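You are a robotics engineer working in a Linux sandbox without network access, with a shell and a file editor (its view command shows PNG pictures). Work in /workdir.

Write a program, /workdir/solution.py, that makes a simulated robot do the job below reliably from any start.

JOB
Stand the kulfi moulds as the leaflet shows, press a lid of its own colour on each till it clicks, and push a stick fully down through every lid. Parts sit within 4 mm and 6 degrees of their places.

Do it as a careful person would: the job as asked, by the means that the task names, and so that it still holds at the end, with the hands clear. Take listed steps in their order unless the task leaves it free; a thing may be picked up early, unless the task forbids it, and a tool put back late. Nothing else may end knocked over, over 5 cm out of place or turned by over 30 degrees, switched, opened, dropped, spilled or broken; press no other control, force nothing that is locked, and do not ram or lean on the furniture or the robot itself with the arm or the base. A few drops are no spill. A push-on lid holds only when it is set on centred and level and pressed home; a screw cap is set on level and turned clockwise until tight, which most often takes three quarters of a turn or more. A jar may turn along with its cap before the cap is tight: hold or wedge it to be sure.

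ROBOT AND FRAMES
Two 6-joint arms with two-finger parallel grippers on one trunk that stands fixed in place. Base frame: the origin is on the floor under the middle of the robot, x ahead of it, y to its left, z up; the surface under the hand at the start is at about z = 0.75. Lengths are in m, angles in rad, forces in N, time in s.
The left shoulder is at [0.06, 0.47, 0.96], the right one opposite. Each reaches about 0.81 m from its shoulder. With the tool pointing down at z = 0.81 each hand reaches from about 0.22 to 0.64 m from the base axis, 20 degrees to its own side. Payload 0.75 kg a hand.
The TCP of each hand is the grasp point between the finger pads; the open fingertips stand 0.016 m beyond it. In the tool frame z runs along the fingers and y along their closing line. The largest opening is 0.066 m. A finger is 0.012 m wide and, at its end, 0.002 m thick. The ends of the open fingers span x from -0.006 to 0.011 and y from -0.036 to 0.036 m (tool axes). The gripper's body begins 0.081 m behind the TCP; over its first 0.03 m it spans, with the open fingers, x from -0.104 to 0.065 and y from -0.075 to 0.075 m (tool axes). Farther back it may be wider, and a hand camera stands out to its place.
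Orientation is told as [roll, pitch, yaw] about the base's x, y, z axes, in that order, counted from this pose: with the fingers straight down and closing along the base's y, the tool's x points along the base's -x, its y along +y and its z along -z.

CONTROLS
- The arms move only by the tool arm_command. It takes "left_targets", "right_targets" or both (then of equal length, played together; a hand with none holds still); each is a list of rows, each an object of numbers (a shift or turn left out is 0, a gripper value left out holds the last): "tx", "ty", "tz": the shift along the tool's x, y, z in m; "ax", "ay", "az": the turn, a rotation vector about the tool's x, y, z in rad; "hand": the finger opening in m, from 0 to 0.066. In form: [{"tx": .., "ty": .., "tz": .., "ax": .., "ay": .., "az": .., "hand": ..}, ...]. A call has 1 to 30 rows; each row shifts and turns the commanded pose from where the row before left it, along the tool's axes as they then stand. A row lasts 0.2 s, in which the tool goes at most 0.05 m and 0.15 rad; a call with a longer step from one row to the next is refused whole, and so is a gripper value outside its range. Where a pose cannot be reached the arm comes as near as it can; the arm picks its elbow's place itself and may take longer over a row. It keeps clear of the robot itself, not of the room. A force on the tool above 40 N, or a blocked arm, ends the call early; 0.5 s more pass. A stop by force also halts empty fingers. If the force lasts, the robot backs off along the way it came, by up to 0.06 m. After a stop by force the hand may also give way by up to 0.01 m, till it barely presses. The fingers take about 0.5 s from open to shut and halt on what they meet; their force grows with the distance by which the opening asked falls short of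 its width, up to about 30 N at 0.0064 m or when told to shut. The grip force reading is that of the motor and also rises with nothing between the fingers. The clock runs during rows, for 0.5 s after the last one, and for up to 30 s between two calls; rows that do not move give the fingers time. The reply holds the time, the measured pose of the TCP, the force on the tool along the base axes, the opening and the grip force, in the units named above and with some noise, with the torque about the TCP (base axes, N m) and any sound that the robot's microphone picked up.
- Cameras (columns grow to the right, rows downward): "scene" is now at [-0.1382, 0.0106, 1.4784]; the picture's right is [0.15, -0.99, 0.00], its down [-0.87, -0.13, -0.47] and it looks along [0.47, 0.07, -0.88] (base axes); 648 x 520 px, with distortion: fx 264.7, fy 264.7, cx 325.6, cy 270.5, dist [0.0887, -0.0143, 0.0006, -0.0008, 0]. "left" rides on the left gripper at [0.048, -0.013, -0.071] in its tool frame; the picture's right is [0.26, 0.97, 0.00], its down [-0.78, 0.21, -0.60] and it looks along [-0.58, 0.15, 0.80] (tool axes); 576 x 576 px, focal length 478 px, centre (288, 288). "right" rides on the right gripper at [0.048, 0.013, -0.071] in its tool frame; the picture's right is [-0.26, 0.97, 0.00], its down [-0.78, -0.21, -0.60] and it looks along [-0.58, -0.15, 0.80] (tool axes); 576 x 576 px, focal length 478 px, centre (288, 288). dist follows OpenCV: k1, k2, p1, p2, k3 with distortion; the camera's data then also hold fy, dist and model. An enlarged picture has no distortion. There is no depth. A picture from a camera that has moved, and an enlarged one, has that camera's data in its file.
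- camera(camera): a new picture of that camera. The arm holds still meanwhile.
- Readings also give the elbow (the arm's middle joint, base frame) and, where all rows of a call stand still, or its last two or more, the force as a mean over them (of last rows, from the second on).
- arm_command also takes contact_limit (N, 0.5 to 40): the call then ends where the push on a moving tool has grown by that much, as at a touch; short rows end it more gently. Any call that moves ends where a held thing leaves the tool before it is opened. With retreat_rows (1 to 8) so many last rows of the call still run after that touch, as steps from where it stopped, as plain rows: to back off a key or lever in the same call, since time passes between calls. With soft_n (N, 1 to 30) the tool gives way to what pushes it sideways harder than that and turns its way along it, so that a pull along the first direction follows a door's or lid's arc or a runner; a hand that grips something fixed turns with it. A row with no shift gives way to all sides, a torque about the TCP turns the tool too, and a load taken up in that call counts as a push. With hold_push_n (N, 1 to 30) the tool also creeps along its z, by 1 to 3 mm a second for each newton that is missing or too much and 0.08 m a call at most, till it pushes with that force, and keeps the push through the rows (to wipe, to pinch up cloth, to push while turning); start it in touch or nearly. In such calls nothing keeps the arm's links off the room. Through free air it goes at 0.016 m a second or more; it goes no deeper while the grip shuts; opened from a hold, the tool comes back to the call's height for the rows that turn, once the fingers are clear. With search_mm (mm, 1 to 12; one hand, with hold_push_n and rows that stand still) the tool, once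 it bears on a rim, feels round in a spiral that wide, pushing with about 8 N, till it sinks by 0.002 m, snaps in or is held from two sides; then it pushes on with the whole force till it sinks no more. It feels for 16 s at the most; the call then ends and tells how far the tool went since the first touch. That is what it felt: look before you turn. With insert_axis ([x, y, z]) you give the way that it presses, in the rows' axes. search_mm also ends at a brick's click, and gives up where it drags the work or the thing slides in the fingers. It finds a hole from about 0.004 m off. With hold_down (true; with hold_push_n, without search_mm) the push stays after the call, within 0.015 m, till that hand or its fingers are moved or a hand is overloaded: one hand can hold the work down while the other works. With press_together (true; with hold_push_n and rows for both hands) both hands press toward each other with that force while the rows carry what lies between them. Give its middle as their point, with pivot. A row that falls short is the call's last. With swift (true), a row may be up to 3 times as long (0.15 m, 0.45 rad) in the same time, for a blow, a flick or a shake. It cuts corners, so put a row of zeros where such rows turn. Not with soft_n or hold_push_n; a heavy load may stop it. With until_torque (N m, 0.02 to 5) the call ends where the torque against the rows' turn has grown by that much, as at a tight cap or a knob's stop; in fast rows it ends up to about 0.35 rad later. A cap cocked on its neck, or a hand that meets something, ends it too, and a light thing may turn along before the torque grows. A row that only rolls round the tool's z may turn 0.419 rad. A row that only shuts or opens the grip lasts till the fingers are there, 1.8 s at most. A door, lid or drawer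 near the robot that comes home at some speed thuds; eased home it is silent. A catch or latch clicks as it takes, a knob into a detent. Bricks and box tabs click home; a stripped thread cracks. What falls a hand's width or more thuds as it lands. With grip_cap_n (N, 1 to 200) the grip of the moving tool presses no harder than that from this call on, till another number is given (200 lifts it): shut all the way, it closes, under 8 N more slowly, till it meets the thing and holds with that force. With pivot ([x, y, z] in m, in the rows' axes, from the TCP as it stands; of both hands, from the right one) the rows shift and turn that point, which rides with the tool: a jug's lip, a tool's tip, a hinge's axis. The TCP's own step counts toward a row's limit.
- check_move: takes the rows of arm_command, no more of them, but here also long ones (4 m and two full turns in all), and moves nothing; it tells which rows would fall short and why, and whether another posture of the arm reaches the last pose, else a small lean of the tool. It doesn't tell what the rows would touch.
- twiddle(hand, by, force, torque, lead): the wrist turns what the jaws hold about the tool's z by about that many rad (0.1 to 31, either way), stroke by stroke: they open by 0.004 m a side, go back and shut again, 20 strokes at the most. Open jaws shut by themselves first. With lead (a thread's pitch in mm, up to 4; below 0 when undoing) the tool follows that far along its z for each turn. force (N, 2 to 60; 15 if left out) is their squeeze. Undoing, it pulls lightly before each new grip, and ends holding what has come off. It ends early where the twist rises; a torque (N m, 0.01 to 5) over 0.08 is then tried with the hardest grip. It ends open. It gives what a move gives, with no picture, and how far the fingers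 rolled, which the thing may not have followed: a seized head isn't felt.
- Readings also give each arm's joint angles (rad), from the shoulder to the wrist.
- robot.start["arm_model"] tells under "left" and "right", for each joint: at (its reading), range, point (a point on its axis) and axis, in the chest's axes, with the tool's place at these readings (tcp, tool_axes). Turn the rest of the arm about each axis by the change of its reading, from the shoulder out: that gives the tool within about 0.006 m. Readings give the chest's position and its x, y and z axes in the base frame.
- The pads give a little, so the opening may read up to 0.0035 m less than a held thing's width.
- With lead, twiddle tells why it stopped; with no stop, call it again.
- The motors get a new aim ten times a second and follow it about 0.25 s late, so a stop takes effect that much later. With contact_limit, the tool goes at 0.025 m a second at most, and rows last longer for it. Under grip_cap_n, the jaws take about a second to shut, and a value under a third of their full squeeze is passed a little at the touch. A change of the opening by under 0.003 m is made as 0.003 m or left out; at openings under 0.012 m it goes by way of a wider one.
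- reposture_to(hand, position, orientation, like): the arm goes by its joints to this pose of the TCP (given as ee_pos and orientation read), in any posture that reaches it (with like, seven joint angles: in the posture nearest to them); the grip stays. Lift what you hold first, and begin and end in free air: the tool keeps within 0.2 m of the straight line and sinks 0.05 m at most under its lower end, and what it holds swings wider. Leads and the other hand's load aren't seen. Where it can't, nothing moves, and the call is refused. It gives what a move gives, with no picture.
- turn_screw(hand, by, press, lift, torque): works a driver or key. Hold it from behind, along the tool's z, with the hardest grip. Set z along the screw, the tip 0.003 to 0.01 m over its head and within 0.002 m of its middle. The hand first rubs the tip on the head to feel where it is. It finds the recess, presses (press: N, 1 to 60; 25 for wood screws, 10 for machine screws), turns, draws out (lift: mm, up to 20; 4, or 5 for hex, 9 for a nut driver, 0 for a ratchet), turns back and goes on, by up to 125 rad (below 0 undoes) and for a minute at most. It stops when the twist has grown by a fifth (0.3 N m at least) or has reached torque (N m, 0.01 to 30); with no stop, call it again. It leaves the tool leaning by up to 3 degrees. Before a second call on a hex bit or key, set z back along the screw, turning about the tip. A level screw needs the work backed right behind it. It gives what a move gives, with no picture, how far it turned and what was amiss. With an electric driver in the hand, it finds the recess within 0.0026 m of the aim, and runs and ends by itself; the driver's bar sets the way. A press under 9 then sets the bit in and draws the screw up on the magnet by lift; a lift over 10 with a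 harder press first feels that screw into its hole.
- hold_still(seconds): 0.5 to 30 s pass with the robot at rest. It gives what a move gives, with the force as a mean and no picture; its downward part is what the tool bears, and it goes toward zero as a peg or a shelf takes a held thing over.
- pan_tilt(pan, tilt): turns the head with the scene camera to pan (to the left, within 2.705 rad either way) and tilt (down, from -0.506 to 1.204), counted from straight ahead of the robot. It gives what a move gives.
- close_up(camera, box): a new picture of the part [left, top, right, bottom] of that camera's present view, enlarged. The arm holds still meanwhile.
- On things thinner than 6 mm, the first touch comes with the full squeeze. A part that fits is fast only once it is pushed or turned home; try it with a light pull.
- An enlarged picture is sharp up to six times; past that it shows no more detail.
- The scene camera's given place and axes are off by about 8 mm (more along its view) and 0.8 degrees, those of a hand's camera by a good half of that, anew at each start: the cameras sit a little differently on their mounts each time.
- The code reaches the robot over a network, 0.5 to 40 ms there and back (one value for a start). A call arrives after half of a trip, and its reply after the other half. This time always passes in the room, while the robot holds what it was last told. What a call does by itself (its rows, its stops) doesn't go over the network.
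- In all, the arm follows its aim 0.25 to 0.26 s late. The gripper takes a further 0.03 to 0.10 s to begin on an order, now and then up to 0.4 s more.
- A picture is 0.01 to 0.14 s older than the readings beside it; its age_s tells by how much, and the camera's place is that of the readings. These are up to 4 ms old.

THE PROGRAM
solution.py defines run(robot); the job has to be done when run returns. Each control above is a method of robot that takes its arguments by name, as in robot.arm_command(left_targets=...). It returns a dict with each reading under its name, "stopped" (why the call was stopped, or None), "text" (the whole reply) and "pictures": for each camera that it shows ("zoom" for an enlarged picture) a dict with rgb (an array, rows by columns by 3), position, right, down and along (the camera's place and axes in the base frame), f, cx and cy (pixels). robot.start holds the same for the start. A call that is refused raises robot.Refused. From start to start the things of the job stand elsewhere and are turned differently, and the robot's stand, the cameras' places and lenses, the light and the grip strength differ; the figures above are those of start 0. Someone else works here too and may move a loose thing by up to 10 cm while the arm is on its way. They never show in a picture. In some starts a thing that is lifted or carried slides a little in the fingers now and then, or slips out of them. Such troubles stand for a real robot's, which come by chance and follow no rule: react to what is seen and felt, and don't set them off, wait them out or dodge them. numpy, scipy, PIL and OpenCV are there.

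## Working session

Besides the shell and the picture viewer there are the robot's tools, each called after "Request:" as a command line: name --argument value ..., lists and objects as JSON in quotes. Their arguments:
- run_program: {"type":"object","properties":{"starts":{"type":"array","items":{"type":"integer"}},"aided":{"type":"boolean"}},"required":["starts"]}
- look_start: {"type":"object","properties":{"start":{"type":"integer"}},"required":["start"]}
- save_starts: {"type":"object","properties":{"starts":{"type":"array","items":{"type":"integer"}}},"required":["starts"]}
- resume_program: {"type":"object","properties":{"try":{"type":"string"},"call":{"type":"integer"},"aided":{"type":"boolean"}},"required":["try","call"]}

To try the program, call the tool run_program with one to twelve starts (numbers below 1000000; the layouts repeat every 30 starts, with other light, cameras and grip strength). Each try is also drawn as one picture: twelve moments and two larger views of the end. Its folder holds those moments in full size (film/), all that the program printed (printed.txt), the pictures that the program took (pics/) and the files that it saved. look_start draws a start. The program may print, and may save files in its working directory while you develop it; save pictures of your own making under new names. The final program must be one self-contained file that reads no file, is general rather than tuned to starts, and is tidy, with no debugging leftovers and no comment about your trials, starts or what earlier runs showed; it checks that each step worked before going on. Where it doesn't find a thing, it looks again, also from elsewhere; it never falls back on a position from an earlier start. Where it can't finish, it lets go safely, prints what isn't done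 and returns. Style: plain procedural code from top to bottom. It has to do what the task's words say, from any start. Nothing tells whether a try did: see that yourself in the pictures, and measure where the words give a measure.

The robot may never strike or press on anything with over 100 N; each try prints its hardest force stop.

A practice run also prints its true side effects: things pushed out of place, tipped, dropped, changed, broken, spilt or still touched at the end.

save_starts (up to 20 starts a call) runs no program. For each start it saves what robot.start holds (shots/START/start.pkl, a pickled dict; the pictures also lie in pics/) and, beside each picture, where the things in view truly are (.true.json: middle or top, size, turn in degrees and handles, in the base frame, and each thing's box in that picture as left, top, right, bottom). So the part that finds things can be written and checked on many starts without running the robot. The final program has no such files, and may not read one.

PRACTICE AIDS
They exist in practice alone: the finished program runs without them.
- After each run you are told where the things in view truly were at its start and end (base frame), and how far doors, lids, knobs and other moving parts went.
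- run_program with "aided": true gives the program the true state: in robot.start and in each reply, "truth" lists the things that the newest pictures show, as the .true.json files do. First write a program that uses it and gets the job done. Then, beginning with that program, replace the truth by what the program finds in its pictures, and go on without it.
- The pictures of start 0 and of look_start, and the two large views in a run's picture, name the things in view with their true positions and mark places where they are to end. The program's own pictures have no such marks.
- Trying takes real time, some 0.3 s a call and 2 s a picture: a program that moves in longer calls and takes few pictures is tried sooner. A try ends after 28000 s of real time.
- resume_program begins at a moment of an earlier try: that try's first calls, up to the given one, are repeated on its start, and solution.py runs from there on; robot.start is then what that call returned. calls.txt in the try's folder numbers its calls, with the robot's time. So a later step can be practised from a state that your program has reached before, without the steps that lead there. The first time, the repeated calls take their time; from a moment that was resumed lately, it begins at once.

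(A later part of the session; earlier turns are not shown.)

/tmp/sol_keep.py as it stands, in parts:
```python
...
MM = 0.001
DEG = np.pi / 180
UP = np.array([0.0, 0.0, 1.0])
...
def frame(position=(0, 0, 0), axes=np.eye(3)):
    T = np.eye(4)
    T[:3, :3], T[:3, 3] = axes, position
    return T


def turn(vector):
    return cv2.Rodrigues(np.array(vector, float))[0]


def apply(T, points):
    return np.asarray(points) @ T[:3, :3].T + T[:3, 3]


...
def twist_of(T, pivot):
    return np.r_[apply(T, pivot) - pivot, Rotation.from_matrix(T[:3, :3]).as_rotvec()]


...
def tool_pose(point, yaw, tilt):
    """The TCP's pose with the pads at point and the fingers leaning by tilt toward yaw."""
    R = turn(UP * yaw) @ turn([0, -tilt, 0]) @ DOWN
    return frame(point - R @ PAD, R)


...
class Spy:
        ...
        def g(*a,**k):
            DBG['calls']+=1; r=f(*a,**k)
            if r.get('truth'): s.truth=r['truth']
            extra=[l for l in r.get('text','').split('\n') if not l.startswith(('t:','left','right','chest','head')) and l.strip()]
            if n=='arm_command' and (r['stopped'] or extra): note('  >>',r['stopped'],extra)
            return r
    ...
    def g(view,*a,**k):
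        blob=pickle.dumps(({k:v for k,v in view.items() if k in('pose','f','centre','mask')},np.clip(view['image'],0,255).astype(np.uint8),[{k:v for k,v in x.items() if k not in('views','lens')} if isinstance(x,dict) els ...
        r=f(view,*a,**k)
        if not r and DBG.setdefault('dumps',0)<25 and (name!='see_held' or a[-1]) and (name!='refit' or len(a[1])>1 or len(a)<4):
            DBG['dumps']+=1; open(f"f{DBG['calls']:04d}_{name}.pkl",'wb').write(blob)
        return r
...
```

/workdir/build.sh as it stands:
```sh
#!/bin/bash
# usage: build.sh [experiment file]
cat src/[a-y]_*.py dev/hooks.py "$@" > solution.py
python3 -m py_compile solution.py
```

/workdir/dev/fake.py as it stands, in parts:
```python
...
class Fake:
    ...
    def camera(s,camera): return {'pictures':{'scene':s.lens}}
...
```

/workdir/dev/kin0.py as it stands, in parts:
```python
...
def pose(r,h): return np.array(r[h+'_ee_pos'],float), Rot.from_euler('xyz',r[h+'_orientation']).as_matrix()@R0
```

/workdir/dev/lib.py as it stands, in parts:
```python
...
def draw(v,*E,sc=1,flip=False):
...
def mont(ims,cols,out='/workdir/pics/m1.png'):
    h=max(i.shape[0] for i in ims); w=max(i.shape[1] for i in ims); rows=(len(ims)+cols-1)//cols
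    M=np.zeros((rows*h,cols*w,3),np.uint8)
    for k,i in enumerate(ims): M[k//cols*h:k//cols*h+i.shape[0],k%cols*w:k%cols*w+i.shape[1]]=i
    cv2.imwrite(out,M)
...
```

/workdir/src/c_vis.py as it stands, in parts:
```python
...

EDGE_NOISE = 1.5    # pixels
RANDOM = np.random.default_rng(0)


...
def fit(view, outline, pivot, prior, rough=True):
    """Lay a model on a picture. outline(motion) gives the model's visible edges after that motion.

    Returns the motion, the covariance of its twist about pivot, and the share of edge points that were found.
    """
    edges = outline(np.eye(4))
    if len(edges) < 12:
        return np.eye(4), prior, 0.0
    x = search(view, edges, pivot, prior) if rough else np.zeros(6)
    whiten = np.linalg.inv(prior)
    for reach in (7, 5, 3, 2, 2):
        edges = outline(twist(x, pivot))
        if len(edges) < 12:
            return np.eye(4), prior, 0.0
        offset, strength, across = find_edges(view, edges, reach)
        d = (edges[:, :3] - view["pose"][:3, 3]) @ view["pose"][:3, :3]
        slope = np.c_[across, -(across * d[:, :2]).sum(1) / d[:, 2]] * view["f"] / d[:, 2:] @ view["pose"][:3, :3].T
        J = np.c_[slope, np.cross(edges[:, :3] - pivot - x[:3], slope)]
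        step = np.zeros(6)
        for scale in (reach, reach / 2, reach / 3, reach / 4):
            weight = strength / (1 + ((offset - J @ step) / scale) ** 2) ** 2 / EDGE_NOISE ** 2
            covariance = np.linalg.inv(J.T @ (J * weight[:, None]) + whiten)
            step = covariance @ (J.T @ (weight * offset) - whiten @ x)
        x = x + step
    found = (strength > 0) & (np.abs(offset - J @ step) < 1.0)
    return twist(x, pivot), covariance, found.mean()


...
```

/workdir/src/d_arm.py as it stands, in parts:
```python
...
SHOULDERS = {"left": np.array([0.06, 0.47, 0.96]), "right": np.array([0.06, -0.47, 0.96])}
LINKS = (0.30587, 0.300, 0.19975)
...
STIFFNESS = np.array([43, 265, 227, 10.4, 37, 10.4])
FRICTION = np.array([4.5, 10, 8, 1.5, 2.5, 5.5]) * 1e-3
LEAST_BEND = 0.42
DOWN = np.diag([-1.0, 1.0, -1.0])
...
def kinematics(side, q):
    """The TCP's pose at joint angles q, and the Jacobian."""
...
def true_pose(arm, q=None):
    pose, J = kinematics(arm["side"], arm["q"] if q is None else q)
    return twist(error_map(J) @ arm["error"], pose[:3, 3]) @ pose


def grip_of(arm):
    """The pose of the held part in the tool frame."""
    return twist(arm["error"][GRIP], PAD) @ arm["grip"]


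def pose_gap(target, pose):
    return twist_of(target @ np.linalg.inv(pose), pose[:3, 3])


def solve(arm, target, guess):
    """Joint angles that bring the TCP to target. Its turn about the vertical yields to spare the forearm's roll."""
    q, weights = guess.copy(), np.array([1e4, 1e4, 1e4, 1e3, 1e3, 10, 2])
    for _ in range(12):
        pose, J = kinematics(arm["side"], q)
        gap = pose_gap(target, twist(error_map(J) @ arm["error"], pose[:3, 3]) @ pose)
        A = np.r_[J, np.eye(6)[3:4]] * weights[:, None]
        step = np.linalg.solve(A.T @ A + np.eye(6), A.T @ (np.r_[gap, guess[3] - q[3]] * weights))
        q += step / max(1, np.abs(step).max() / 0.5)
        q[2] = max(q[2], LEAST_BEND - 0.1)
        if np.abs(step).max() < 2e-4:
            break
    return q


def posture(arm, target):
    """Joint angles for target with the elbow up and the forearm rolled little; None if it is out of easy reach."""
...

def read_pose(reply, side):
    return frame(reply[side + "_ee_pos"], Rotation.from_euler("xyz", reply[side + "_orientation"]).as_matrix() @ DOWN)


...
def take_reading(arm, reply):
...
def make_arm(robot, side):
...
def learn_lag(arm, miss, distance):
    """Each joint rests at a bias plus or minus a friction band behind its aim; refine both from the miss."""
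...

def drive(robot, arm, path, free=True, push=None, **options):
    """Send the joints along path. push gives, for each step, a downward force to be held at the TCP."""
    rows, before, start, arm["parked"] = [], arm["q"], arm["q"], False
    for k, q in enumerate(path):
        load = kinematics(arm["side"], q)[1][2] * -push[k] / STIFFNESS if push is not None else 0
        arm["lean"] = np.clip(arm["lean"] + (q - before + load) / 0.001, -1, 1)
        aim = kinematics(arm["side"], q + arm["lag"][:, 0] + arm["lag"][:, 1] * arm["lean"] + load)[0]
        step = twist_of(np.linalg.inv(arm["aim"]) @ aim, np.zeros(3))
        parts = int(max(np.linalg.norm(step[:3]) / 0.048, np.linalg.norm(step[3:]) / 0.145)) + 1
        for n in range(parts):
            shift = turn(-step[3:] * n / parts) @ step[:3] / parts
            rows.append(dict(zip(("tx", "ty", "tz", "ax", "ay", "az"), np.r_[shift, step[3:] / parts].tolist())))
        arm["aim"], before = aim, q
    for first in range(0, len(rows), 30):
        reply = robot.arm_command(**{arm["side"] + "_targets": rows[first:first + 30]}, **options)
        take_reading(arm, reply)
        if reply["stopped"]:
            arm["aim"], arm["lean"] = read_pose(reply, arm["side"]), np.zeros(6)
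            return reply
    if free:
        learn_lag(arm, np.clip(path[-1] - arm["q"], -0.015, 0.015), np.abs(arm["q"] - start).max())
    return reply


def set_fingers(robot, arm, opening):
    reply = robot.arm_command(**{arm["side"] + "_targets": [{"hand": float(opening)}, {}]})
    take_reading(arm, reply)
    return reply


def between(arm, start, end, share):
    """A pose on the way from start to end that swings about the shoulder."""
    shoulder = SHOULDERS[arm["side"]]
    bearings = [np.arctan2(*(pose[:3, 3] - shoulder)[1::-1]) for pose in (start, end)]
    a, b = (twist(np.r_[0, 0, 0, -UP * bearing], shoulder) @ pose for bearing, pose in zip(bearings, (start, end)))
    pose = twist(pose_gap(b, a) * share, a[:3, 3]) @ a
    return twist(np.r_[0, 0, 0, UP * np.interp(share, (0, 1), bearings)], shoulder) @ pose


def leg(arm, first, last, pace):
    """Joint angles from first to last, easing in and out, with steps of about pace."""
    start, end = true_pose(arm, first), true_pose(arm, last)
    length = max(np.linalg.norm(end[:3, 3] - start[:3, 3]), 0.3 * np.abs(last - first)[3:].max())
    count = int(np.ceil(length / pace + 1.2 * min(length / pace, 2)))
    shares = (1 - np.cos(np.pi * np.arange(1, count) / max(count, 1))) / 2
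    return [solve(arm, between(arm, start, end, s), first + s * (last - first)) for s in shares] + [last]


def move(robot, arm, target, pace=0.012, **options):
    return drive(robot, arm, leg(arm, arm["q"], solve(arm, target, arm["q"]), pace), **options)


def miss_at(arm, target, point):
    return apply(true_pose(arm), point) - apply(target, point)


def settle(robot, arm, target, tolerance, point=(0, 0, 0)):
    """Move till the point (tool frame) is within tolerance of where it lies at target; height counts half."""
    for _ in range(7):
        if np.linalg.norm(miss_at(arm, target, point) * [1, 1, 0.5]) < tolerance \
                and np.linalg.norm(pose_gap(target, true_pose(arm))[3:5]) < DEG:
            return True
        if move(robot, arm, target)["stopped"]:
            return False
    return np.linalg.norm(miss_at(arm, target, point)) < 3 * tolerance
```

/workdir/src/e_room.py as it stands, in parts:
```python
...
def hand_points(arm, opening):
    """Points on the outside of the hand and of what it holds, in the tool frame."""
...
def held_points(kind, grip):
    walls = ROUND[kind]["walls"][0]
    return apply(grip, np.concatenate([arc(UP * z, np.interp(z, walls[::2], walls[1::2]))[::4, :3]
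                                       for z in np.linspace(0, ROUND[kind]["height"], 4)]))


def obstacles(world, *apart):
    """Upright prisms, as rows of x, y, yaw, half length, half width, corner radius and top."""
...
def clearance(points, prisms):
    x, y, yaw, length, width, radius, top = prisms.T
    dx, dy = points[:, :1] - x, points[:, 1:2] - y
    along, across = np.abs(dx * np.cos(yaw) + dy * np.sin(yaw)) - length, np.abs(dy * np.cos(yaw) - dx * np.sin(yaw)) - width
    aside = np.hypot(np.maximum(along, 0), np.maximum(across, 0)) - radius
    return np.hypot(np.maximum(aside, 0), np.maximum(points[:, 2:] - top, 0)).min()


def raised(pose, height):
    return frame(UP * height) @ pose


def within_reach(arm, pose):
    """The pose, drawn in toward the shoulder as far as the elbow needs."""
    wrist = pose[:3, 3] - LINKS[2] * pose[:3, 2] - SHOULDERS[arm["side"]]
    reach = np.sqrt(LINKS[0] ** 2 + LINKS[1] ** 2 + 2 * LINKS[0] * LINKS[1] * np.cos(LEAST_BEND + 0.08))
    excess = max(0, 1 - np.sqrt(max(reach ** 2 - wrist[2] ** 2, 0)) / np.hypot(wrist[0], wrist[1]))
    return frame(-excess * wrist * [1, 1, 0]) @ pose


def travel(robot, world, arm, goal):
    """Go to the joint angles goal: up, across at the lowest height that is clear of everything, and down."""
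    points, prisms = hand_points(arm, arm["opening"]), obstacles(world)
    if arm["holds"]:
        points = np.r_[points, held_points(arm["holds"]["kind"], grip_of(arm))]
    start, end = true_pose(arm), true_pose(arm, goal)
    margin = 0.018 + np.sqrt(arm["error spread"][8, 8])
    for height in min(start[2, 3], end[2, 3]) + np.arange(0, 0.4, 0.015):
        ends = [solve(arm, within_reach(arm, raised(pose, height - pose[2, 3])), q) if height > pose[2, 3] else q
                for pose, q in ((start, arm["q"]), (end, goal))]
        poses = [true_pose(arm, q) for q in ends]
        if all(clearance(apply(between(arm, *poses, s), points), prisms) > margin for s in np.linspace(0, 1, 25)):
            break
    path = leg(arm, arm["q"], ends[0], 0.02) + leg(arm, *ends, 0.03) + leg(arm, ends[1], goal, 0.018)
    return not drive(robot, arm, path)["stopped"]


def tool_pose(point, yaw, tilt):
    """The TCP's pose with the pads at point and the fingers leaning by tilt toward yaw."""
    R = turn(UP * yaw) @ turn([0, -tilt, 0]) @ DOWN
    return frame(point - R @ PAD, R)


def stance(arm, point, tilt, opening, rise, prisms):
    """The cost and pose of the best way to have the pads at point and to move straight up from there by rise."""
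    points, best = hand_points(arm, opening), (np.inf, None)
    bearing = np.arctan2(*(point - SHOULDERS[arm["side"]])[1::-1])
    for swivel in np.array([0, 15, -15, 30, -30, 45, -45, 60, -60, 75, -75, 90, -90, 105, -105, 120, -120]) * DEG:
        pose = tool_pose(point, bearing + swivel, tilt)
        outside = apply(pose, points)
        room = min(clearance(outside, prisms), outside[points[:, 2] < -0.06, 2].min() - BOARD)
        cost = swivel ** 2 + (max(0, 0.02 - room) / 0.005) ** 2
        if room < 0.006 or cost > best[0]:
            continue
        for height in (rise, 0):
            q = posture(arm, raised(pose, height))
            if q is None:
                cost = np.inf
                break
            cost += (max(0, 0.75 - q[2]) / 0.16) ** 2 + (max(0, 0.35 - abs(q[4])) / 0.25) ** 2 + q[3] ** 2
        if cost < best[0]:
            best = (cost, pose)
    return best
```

```bash
cd /workdir && cp -r src /tmp/src_017 && python3 - <<'E'
import re
p='src/d_arm.py'; s=open(p).read()
a=s.index('def solve('); b=s.index('def read_pose(')
s=s[:a]+'''def wrist_of(side, pose):
    return pose[:3, 3] - LINKS[2] * pose[:3, 2] - SHOULDERS[side]


def joints_at(side, pose):
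    """Joint angles for a pose of the TCP, with the elbow up and the wrist bent the way it starts."""
    wrist, upper, fore = wrist_of(side, pose), LINKS[0], LINKS[1]
    bend = np.arccos(np.clip((wrist @ wrist - upper ** 2 - fore ** 2) / (2 * upper * fore), -1, np.cos(LEAST_BEND)))
    swing = np.arctan2(wrist[1], wrist[0])
    lift = -np.arctan2(wrist[2], np.hypot(*wrist[:2])) - np.arctan2(fore * np.sin(bend), upper + fore * np.cos(bend))
    rest = (turn(UP * swing) @ turn([0, lift + bend, 0])).T @ (pose[:3, 2::-1] * [1, 1, -1])
    return np.array([swing, lift, bend, np.arctan2(rest[1, 0], -rest[2, 0]), np.arccos(np.clip(rest[0, 0], -1, 1)),
                     np.arctan2(rest[0, 1], rest[0, 2])])


def solve(arm, target, rounds=4):
    """Joint angles that bring the TCP truly to target, or as near as the elbow allows."""
    q = joints_at(arm["side"], target)
    for _ in range(rounds):
        q = joints_at(arm["side"], kinematics(arm["side"], q)[0] @ np.linalg.inv(true_pose(arm, q)) @ target)
    return q


def workable(q, margin=0.0):
    """Whether the joints are inside their ranges and the wrist is not nearly straight, where it can't be steered."""
    return bool((q > np.array([-2.0, -3.0, 0.0, -2.6, 0.2, -2.9]) + margin).all()
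                and (q < np.array([2.0, 0.2, 2.75, 2.6, 2.15, 2.9]) - margin).all())


'''+s[b:]
a=s.index('def drive('); b=s.index('def set_fingers(')
s=s[:a]+'''def drive(robot, arm, path, free=True, push=None):
    """Send the joints along path; push gives a downward force for each step. Returns whether nothing stopped it."""
    rows, before, start, arm["parked"] = [], arm["q"], arm["q"], False
    for k, q in enumerate(path):
        load = kinematics(arm["side"], q)[1][2] * -push[k] / STIFFNESS if push is not None else 0
        arm["lean"] = np.clip(arm["lean"] + (q - before + load) / 0.001, -1, 1)
        aim = kinematics(arm["side"], q + arm["lag"][:, 0] + arm["lag"][:, 1] * arm["lean"] + load)[0]
        step = twist_of(np.linalg.inv(arm["aim"]) @ aim, np.zeros(3))
        parts = int(max(np.linalg.norm(step[:3]) / 0.048, np.linalg.norm(step[3:]) / 0.145)) + 1
        for n in range(parts):
            shift = turn(-step[3:] * n / parts) @ step[:3] / parts
            rows.append(dict(zip(("tx", "ty", "tz", "ax", "ay", "az"), np.r_[shift, step[3:] / parts].tolist())))
        arm["aim"], before = aim, q
    for first in range(0, len(rows), 30):
        if not command(robot, arm, rows[first:first + 30]):
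            return False
    if free:
        learn_lag(arm, np.clip(path[-1] - arm["q"], -0.015, 0.015), np.abs(arm["q"] - start).max())
    return True


def command(robot, arm, rows):
    """Run the rows. Returns whether they ran in full; if not, the arm's aim starts anew from where it is."""
    reply = robot.arm_command(**{arm["side"] + "_targets": rows})
    take_reading(arm, reply)
    if reply["stopped"] or arm["side"] + " hand out of reach" in reply["text"]:
        arm["aim"], arm["lean"] = read_pose(reply, arm["side"]), np.zeros(6)
        return False
    return True


'''+s[b:]
a=s.index('def set_fingers('); b=s.index('def between(')
s=s[:a]+'''def set_fingers(robot, arm, opening):
    command(robot, arm, [{"hand": float(opening)}, {}])


'''+s[b:]
s=s.replace('''    return [solve(arm, between(arm, start, end, s), first + s * (last - first)) for s in shares] + [last]''','''    return [solve(arm, between(arm, start, end, share)) for share in shares] + [last]''')
s=s.replace('''def move(robot, arm, target, pace=0.012, **options):
    return drive(robot, arm, leg(arm, arm["q"], solve(arm, target, arm["q"]), pace), **options)''','''def move(robot, arm, target, pace=0.012, free=True):
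    return drive(robot, arm, leg(arm, arm["q"], solve(arm, target), pace), free)''')
s=s.replace('''        if move(robot, arm, target)["stopped"]:''','''        if not move(robot, arm, target):''')
s=s.replace('LEAST_BEND = 0.42','LEAST_BEND = 0.25')
open(p,'w').write(s)
E
cat > dev/x5.py <<'E'

def run(robot):
    arm=make_arm(robot,'right')
    def rep(tag,q):
        r=last[0]
        print(tag,'want',np.round(q,2),'got',np.round(arm['q'],2),'miss mm',np.round(pose_gap(kinematics('right',q)[0],kinematics('right',arm['q'])[0])[:3]*1000,1),[l for l in r['text'].split('\n') if 'reach' in l or 'stopped' in l], round(time.time()-t0,1))
    last=[None]; f=robot.arm_command
    class R:
        def arm_command(s,**k): last[0]=f(**k); return last[0]
    rb=R(); t0=time.time()
    def go(pose,tag):
        q=solve(arm,pose); drive(rb,arm,leg(arm,arm['q'],q,0.03)); rep(tag,q)
    go(tool_pose(np.array([0.40,-0.42,1.10]),0,0.3),'park')
    global LEAST_BEND
    LEAST_BEND=0.02
    for b in (0.6,0.45,0.35,0.25,0.15,0.05,0.5):
        q=np.array([0.0,-0.45-b/2,b,0,0.9,0]); go(kinematics('right',q)[0],'bend')
    a=arm['aim'].copy()
    r=rb.arm_command(right_targets=[{'tz':0.02,'tx':-0.02}]*4); take_reading(arm,r); rep('beyond',q); p1=read_pose(r,'right')
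    print(r['text'])
    r=rb.arm_command(right_targets=[{}]); print('still',pose_gap(read_pose(r,'right'),p1)*1000)
    r=rb.arm_command(right_targets=[{'tz':-0.02,'tx':0.02}]*2); print('back',twist_of(np.linalg.inv(p1)@read_pose(r,'right'),np.zeros(3))*1000); take_reading(arm,r)
    arm['aim']=read_pose(r,'right'); LEAST_BEND=0.25
    go(tool_pose(np.array([0.48,-0.40,1.15]),0.2+0.6,56*DEG),'high')
    go(tool_pose(np.array([0.46,-0.40,1.0]),0.2+0.6,56*DEG),'low')
    go(tool_pose(np.array([0.44,-0.42,0.97]),0.12+0.35,62*DEG),'low2')
    for d in ([0.003,0,0],[0,0.003,0],[0,0,0.006],[-0.002,-0.002,-0.006]):
        T=frame(d)@true_pose(arm); n=time.time(); ok=settle(rb,arm,T,0.001); print('settle',ok,miss_at(arm,T,(0,0,0))*1000,round(time.time()-n,1))
    go(tool_pose(np.array([0.46,-0.40,1.2]),0.2+0.35,62*DEG),'high')
    go(tool_pose(np.array([0.46,-0.40,1.2]),0.2-0.6,62*DEG),'high')
    go(tool_pose(np.array([0.46,-0.40,0.98]),0.2-0.6,62*DEG),'low')
    n=time.time(); robot.camera(camera='right'); print('pic',time.time()-n)
    print(robot.reposture_to(hand='right',position=[0.36,-0.49,1.06],orientation=[0,0,0],like=[0,-0.06,0,1.7,0,1.5,0])['text'])
E
./build.sh dev/x5.py
```

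```text
(no output)
```

Request:
run_program --starts '[38]' --aided true

```text
start 38: the program ran to its end; ended at 48 s after 31 calls; force stops 0; side effects: none; picture: runs/020_start38/film.png
truly, at the start (base frame, m): green kulfi mould middle [0.625, 0.25, 0.809], turned -90.0 degrees; bamboo stick middle [0.48, -0.185, 0.832], turned -90.0 degrees; green kulfi mould middle [0.545, 0.175, 0.809], turned -90.0 degrees; bamboo stick middle [0.48, -0.225, 0.832], turned -90.0 degrees; yellow kulfi mould middle [0.545, 0.325, 0.809], turned -90.0 degrees; bamboo stick middle [0.48, -0.265, 0.832], turned -90.0 degrees; yellow kulfi mould middle [0.625, 0.175, 0.809], turned -90.0 degrees; bamboo stick middle [0.48, -0.305, 0.832], turned -90.0 degrees; pink kulfi mould middle [0.625, 0.325, 0.809], turned -90.0 degrees; bamboo stick middle [0.48, -0.345, 0.832], turned -90.0 degrees; pink kulfi mould middle [0.545, 0.25, 0.809], turned -90.0 degrees; bamboo stick middle [0.48, -0.385, 0.832], turned -90.0 degrees; green kulfi lid middle [0.645, -0.29, 0.769], turned 0.0 degrees; green kulfi lid middle [0.645, -0.372, 0.769], turned 0.0 degrees; yellow kulfi lid middle [0.723, -0.372, 0.769], turned 0.0 degrees; yellow kulfi lid middle [0.567, -0.372, 0.769], turned -90.0 degrees
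truly, at the end (base frame, m): green kulfi mould middle [0.625, 0.25, 0.809], turned -90.0 degrees; bamboo stick middle [0.48, -0.185, 0.832], turned -90.0 degrees; green kulfi mould middle [0.545, 0.175, 0.809], turned -90.0 degrees; bamboo stick middle [0.48, -0.225, 0.832], turned -90.0 degrees; yellow kulfi mould middle [0.545, 0.325, 0.809], turned -90.0 degrees; bamboo stick middle [0.48, -0.265, 0.832], turned -90.0 degrees; yellow kulfi mould middle [0.625, 0.175, 0.809], turned -90.0 degrees; bamboo stick middle [0.48, -0.305, 0.832], turned -90.0 degrees; pink kulfi mould middle [0.625, 0.325, 0.809], turned -90.0 degrees; bamboo stick middle [0.48, -0.345, 0.832], turned -90.0 degrees; pink kulfi mould middle [0.545, 0.25, 0.809], turned -90.0 degrees; bamboo stick middle [0.48, -0.385, 0.832], turned -90.0 degrees; green kulfi lid middle [0.645, -0.29, 0.769], turned 0.0 degrees; green kulfi lid middle [0.645, -0.372, 0.769], turned 0.0 degrees; yellow kulfi lid middle [0.723, -0.372, 0.769], turned 0.0 degrees; yellow kulfi lid middle [0.567, -0.372, 0.769], turned -90.0 degrees
rce: 0.1
left_joint angles: [-0.806, 0.03, 0.0, 1.574, -0.003, 1.566, -0.805]
left_elbow: [0.1069, 0.52, 1.258]
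right_ee_pos: [0.7588, -0.472, 1.0985]
right_orientation: [-0.005, -0.885, -0.002]
right_force: [-8.0, -0.9, -1.1]
right_ft_torque: [0.02, 0.02, 0.14]
right_gripper_width: 0.066
right_gripper_force: 0.1
right_joint angles: [-0.002, 0.892, 0.0, 0.257, -0.005, 1.11, 0.002]
right_elbow: [0.331, -0.4701, 1.1019]
right hand out of reach, approached as far as the arm can: row 1 (row 1: the arm is stretched; short by 0.006 m and 0.0 rad)
right joints allow a turn about the tool's z of: [2.967, -2.967]
chest position: [-0.0, 0.0001, 0.9598]
chest axes: [[1.0, 0.0, 0.0], [0.0, 1.0, 0.0], [0.0, 0.0, 1.0]]
head pan, tilt: [-0.099, 0.59]
still [  1.7    0.2    2.8   -0.02 -14.     1.  ]
back [ 40.02   0.63 -34.06  -1.12  -4.99   3.17]
high want [-0.17 -1.55  1.54  0.88  1.09 -1.2 ] got [-0.19 -1.6   1.58  0.91  1.08 -1.21] miss mm [ 9.4  1.5 -8.4] [] 33.5
low want [-0.18 -1.49  2.    1.2   0.83 -1.75] got [-0.18 -1.53  2.02  1.23  0.82 -1.76] miss mm [ 4.4 -3.3 -7. ] [] 37.6
low2 want [-0.15 -1.59  2.31  1.79  0.55 -2.15] got [-0.15 -1.62  2.31  1.79  0.55 -2.14] miss mm [ 1.9 -0.6 -5.8] [] 41.1
settle True [0.5  0.02 0.56] 5.3
settle True [ 0.4  -0.33  0.15] 1.1
settle True [ 0.6  -0.31  0.71] 7.6
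settle True [ 0.2  -0.27 -0.26] 3.7
high want [-0.1  -1.74  1.61  0.77  0.88 -0.89] got [-0.1  -1.75  1.62  0.78  0.87 -0.9 ] miss mm [ 0.6  0.4 -0.8] [] 64.5
high want [ 0.55 -1.66  1.54 -0.94  1.09  1.13] got [ 0.58 -1.65  1.54 -0.97  1.11  1.17] miss mm [ 1.5 -7.4 -4. ] [] 73.3
low want [ 0.55 -1.46  2.12 -1.49  0.8   2.04] got [ 0.55 -1.45  2.11 -1.5   0.81  2.05] miss mm [-1.7 -3.  -1.5] [] 78.0
pic 2.106104612350464
t: 48.1
left_ee_pos: [0.3105, 0.7326, 1.0482]
left_orientation: [-0.018, 0.023, 0.002]
left_force: [0.2, -0.6, -0.2]
left_ft_torque: [0.02, -0.02, -0.04]
left_gripper_width: 0.066
left_gripper_force: 0.1
left_joint angles: [-0.806, 0.031, 0.0, 1.574, -0.005, 1.566, -0.805]
left_elbow: [0.1079, 0.5199, 1.2581]
right_ee_pos: [0.3584, -0.489, 1.0493]
right_orientation: [-0.002, 0.035, 0.002]
right_force: [-0.6, 1.2, -5.2]
right_ft_torque: [-0.12, -0.08, -0.06]
right_gripper_width: 0.066
right_gripper_force: 0.1
right_joint angles: [-0.061, -0.173, 0.0, 1.801, -0.003, 1.55, -0.063]
right_elbow: [0.0671, -0.47, 1.2658]
chest position: [-0.0, 0.0001, 0.9598]
chest axes: [[1.0, 0.0, 0.0], [0.0, 1.0, 0.0], [0.0, 0.0, 1.0]]
head pan, tilt: [-0.099, 0.59]
```

```bash
cd /workdir; head -10 runs/020_start38/printed.txt
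```

```text
park want [ 0.18 -1.61  1.5  -0.05  1.39  0.18] got [ 0.19 -1.61  1.51 -0.08  1.39  0.19] miss mm [1.7 0.  2.6] [] 5.7
bend want [ 0.   -0.75  0.6   0.    0.9   0.  ] got [-0.01 -0.74  0.59  0.    0.92 -0.02] miss mm [-0.4  6.3  5.3] [] 12.1
bend want [ 0.   -0.68  0.45  0.    0.9   0.  ] got [-0.   -0.67  0.44 -0.01  0.9   0.01] miss mm [-1.4  2.5  0. ] [] 14.9
bend want [ 0.   -0.63  0.35  0.    0.9   0.  ] got [ 0.   -0.61  0.31  0.    0.92 -0.  ] miss mm [-1.5 -0.5 -2. ] [] 16.7
bend want [ 0.   -0.57  0.25  0.    0.9   0.  ] got [ 0.   -0.54  0.17 -0.    0.95 -0.  ] miss mm [-1.5 -1.1 -2.6] [] 17.9
bend want [ 0.   -0.53  0.15  0.    0.9   0.  ] got [ 0.   -0.49  0.06 -0.    0.93  0.  ] miss mm [ -0.2  -1.2 -12.9] [] 19.7
bend want [ 0.   -0.48  0.05  0.    0.9   0.  ] got [-0.   -0.48  0.04  0.01  0.89 -0.01] miss mm [ 0.6 -0.1 -8.4] [] 20.9
bend want [ 0.  -0.7  0.5  0.   0.9  0. ] got [-0.   -0.72  0.53 -0.01  0.87  0.01] miss mm [ 1.1  1.9 -1.2] [] 23.3
beyond want [ 0.  -0.7  0.5  0.   0.9  0. ] got [-0.   -0.48  0.06 -0.01  1.11  0.  ] miss mm [-18.2   2.  -10.6] ['right hand out of reach, approached as far as the arm can: row 1 (row 1: the arm is stretched; short by 0.006 m and 0.0 rad)'] 25.4
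t: 13.9
```

```bash
cd /workdir && python3 - <<'E'
p='src/d_arm.py'; s=open(p).read()
a=s.index('def between('); b=s.index('def leg(')
s=s[:a]+'''def between(arm, start, end, share):
    """A pose on the way from start to end that swings about the shoulder and never turns the hand right round."""
    shoulder, ends = SHOULDERS[arm["side"]], []
    for pose in (start, end):
        x, y, z = pose[:3, 3] - shoulder
        bearing = np.arctan2(y, x)
        closing = turn(-UP * bearing) @ pose[:3, 1]
        yaw = bearing + np.arctan2(-closing[0], closing[1])
        ends.append(np.r_[np.hypot(x, y), z, bearing, yaw, cv2.Rodrigues(turn(-UP * yaw) @ pose[:3, :3] @ DOWN)[0][:, 0]])
    radius, z, bearing, yaw, *lean = ends[0] + share * (ends[1] - ends[0])
    return frame(shoulder + turn(UP * bearing) @ [radius, 0, z], turn(UP * yaw) @ turn(lean) @ DOWN)


'''+s[b:]
a=s.index('def workable('); b=s.index('def read_pose(')
s=s[:a]+'''def workable(q, margin=0.0):
    """Whether the joints are in their ranges, with elbow and wrist not so straight that they can't be steered."""
    return bool(((q > JOINT_RANGES[0] + margin) & (q < JOINT_RANGES[1] - margin)).all())


'''+s[b:]
s=s.replace('LEAST_BEND = 0.25\n','JOINT_RANGES = np.array([[-2.0, -3.0, 0.27, -2.6, 0.2, -2.9], [2.0, 0.2, 2.75, 2.6, 2.15, 2.9]])\nLEAST_BEND, EASY_BEND = 0.25, 0.5\n')
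s=s.replace('''        arm["aim"], arm["lean"] = read_pose(reply, arm["side"]), np.zeros(6)
        return False
    return True
''','''        arm["aim"], arm["lean"] = read_pose(reply, arm["side"]), np.zeros(6)
        arm["lag spread"][:, 0, 0] += 0.005 ** 2
        return False
    return True
''')
open(p,'w').write(s)

p='src/e_room.py'; s=open(p).read()
a=s.index('def within_reach('); b=s.index('def tool_pose(')
s=s[:a]+'''def within_reach(arm, pose):
    """The pose, drawn in toward the shoulder as far as the elbow needs."""
    wrist = wrist_of(arm["side"], pose)
    reach = np.sqrt(LINKS[0] ** 2 + LINKS[1] ** 2 + 2 * LINKS[0] * LINKS[1] * np.cos(EASY_BEND))
    excess = max(0, 1 - np.sqrt(max(reach ** 2 - wrist[2] ** 2, 0)) / np.hypot(wrist[0], wrist[1]))
    return frame(-excess * wrist * [1, 1, 0]) @ pose


def travel(robot, world, arm, end):
    """Go to the pose end: up, across at the lowest height that is clear of everything and suits the joints, and down."""
    points, prisms = hand_points(arm, arm["opening"]), obstacles(world)
    if arm["holds"]:
        points = np.r_[points, held_points(arm["holds"]["kind"], grip_of(arm))]
    start, margin, route = true_pose(arm), 0.018 + np.sqrt(arm["error spread"][8, 8]), None
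    for height in min(start[2, 3], end[2, 3]) + np.arange(0, 0.4, 0.015):
        corners = [within_reach(arm, raised(pose, height - pose[2, 3])) if height > pose[2, 3] else pose
                   for pose in (start, end)]
        poses = [between(arm, *corners, share) for share in np.linspace(0, 1, 25)]
        if all(clearance(apply(pose, points), prisms) > margin for pose in poses):
            smooth = all(workable(solve(arm, pose, 1)) for pose in poses[1:-1])
            route = corners if smooth or not route else route
            if smooth:
                break
    if not route:
        return False
    stops = [arm["q"]] + [solve(arm, pose) for pose in (*route, end)]
    path = [q for k, pace in enumerate((0.02, 0.03, 0.018)) for q in leg(arm, stops[k], stops[k + 1], pace)]
    return drive(robot, arm, path)


'''+s[b:]
s=s.replace('def stance(arm, point, tilt, opening, rise, prisms):','def stance(arm, point, tilt, opening, rise, prisms, margin=0.15):')
s=s.replace('''            q = posture(arm, raised(pose, height))
            if q is None:
                cost = np.inf
                break
            cost += (max(0, 0.75 - q[2]) / 0.16) ** 2 + (max(0, 0.35 - abs(q[4])) / 0.25) ** 2 + q[3] ** 2
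''','''            q = solve(arm, raised(pose, height), 1)
            cost += (max(0, 0.75 - q[2]) / 0.16) ** 2 + (max(0, 0.6 - q[4]) / 0.2) ** 2 + 0.6 * q[3] ** 2
            if not workable(q, margin):
                cost = np.inf
                break
''')
open(p,'w').write(s)

p='src/c_vis.py'; s=open(p).read()
s=s.replace('''    whiten = np.linalg.inv(prior)
    for reach in (7, 5, 3, 2, 2):
''','''    whiten = np.linalg.inv(prior)
    grain = np.clip(MODEL_ERROR * view["f"] / np.median(np.linalg.norm(edges[:, :3] - view["pose"][:3, 3], axis=1)), 1, 2.5)
    for reach in np.maximum((7, 5, 3, 2, 2), np.round(2 * grain)):
''').replace("(np.abs(offset - J @ step) < 1.0)","(np.abs(offset - J @ step) < grain)").replace('EDGE_NOISE = 1.5    # pixels\n','EDGE_NOISE = 1.5    # pixels\nMODEL_ERROR = 0.4 * MM\n')
open(p,'w').write(s)
E
ls runs/017_start*/f*.pkl | sed 's/runs.017_start//' | tr '\n' ' '; cat dev/t12.py
```

```text
38/f0427_look.pkl 38/f0722_refit.pkl 38/f0734_refit.pkl 38/f0746_refit.pkl 38/f0758_refit.pkl 38/f0770_refit.pkl 38/f0782_refit.pkl 38/f0794_refit.pkl 38/f0805_refit.pkl 38/f0816_refit.pkl 38/f0827_refit.pkl 38/f0838_refit.pkl 38/f0849_refit.pkl 38/f0860_refit.pkl 38/f0871_refit.pkl 38/f0882_refit.pkl 38/f0893_refit.pkl 38/f0904_refit.pkl 38/f0915_refit.pkl 38/f0926_refit.pkl 38/f0937_refit.pkl 38/f0948_refit.pkl 38/f0959_refit.pkl 38/f0970_refit.pkl 38/f0981_refit.pkl 39/f0675_refit.pkl 39/f0685_refit.pkl 39/f0695_refit.pkl 39/f0705_refit.pkl 39/f0715_refit.pkl 39/f0728_refit.pkl 39/f0739_look.pkl 39/f0767_refit.pkl 40/f0271_look.pkl 40/f0337_refit.pkl 40/f0410_look.pkl 40/f0431_see_held.pkl 40/f0678_refit.pkl 40/f0689_refit.pkl 40/f0700_refit.pkl 40/f0710_refit.pkl 40/f0721_refit.pkl 40/f0732_refit.pkl 40/f0743_refit.pkl 40/f0754_refit.pkl 40/f0765_refit.pkl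 40/f0776_refit.pkl 40/f0787_refit.pkl 40/f0798_refit.pkl 40/f0809_refit.pkl 40/f0820_refit.pkl 40/f0831_refit.pkl 40/f0842_refit.pkl 40/f0853_refit.pkl 40/f0864_refit.pkl 40/f0875_refit.pkl 40/f0886_refit.pkl 40/f0897_refit.pkl 41/f0114_refit.pkl 41/f0220_refit.pkl 41/f0259_refit.pkl 41/f0298_refit.pkl 41/f0337_refit.pkl 41/f0348_look.pkl 41/f0399_refit.pkl 41/f0480_refit.pkl 41/f0499_refit.pkl 41/f0541_refit.pkl 41/f0582_refit.pkl 41/f0624_refit.pkl 41/f0630_look.pkl 41/f0754_look.pkl 41/f0796_look.pkl 41/f0839_look.pkl 41/f0882_look.pkl 41/f0924_look.pkl 41/f0967_refit.pkl 41/f1010_look.pkl 41/f1055_look.pkl 41/f1098_look.pkl 41/f1141_look.pkl 41/f1185_look.pkl 41/f1228_look.pkl 42/f0409_look.pkl 42/f0473_refit.pkl 43/f0441_refit.pkl from fake import *
for s in (0,1,8,10,14):
    W=true_world(s); print(s,[np.round(x[:2]-OFF[s],3).tolist() for x in free_spots({'parts':W})])
```

```bash
cd /workdir/dev && cat > t14.py <<'E'
from lib import *
ims=[]
def note(*a): print('   ',*[np.round(x,1) if isinstance(x,np.ndarray) else round(x,2) if isinstance(x,float) else x for x in a])
def show(tag,v,e): ims.append(draw(v,e,flip=v['image'].shape[0]==576,sc=0.9))
for f in sys.argv[1:]:
    v,im,a=pickle.load(open('/workdir/runs/'+f,'rb')); v['image']=im.astype(np.float32); print(f)
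    name=f.split('_',2)[-1][:-4]
    if name=='refit':
        w=a[0]; a[1]=[min(w['parts'],key=lambda p:np.abs(p['pose']-g['pose']).sum()+(p['kind']!=g['kind'])) for g in a[1]]
    print('  ->',globals()[name](v,*a))
mont(ims,3)
E
python3 t14.py 017_start38/f0427_look.pkl 017_start40/f0271_look.pkl 017_start40/f0410_look.pkl 017_start40/f0431_see_held.pkl 017_start42/f0409_look.pkl 017_start42/f0473_refit.pkl 017_start43/f0441_refit.pkl 017_start41/f0114_refit.pkl
```

```text
017_start38/f0427_look.pkl
  -> True
017_start40/f0271_look.pkl
  -> True
017_start40/f0410_look.pkl
  -> False
017_start40/f0431_see_held.pkl
  -> True
017_start42/f0409_look.pkl
  -> True
017_start42/f0473_refit.pkl
  -> True
017_start43/f0441_refit.pkl
  -> True
017_start41/f0114_refit.pkl
  -> FalseTraceback (most recent call last):
  File "/workdir/dev/t14.py", line 11, in <module>
    mont(ims,3)
    ~~~~^^^^^^^
  File "/workdir/dev/lib.py", line 30, in mont
    h=max(i.shape[0] for i in ims); w=max(i.shape[1] for i in ims); rows=(len(ims)+cols-1)//cols
ValueError: max() iterable argument is empty
```

View /workdir/pics/m1.png

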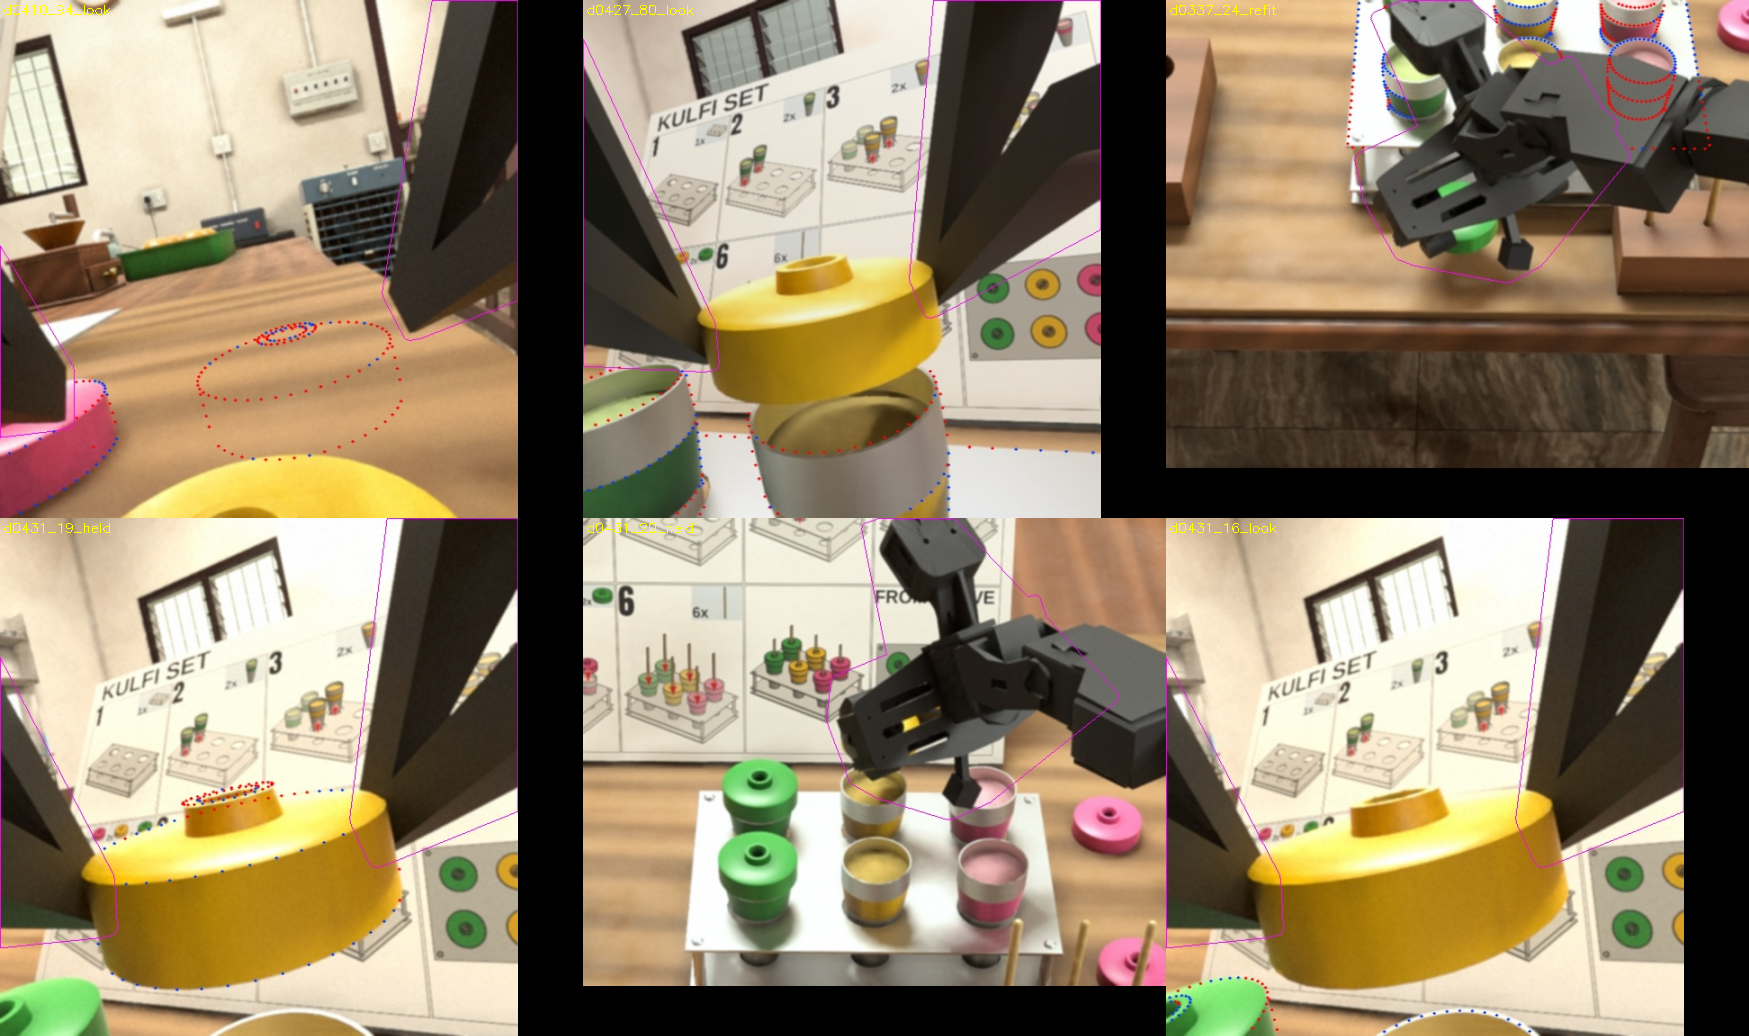

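```bash
cd /workdir/dev && sed -i 's/^for f in sys.argv/import lib; lib.note=note; lib.show=show\nfor f in sys.argv/' t14.py && python3 t14.py 017_start38/f0427_look.pkl 017_start40/f0271_look.pkl 017_start40/f0410_look.pkl 017_start40/f0431_see_held.pkl 017_start42/f0409_look.pkl 017_start42/f0473_refit.pkl 017_start43/f0441_refit.pkl 017_start41/f0114_refit.pkl
```

```text
017_start38/f0427_look.pkl
    look r 107 0.55 [ 0.4 -0.5  0.5  5.9 -5.4  7.1] [0.3 0.2 0.3]
  -> True
017_start40/f0271_look.pkl
    look r 443 0.58 [ -0.2   0.5  -1.3   5.9  -5.4 -12. ] [0.1 0.1 0.2]
  -> True
017_start40/f0410_look.pkl
    look r 159 0.43 [ 0.2 -0.4 -1.2  2.4 -1.2 -1.8] [0.7 0.7 0.4]
    look r 159 0.43 [ 0.2 -0.4 -1.3  2.7 -1.8 -1.6] [0.7 0.7 0.4]
    look r 160 0.44 [  5.7  -0.7   0.2 -29.5  -1.1  44.9] [0.9 0.7 0.5]
  -> False
017_start40/f0431_see_held.pkl
    held True 100 0.74 [-0.1 -0.1 -0.1 -0.5  1.   5.9] [0.1 0.1 0. ]
  -> True
017_start42/f0409_look.pkl
    look r 116 0.62 [-0.6 -0.   0.  -0.2 -2.2 -2.5] [0.3 0.2 0.3]
  -> True
017_start42/f0473_refit.pkl
    refit stick 64 0.56 [-0.2 -0.9  0.   0.1  0.9 -0. ] [0.7 1.7 1. ]
  -> True
017_start43/f0441_refit.pkl
    refit stick 76 0.89 [-2.7 -1.4  0.9 -4.6 -1.6  0. ] [1.  0.6 0.4]
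  -> True
017_start41/f0114_refit.pkl
    refit mould 0 0.0 [0. 0. 0. 0. 0. 0.] [2. 2. 1.]
  -> False
```

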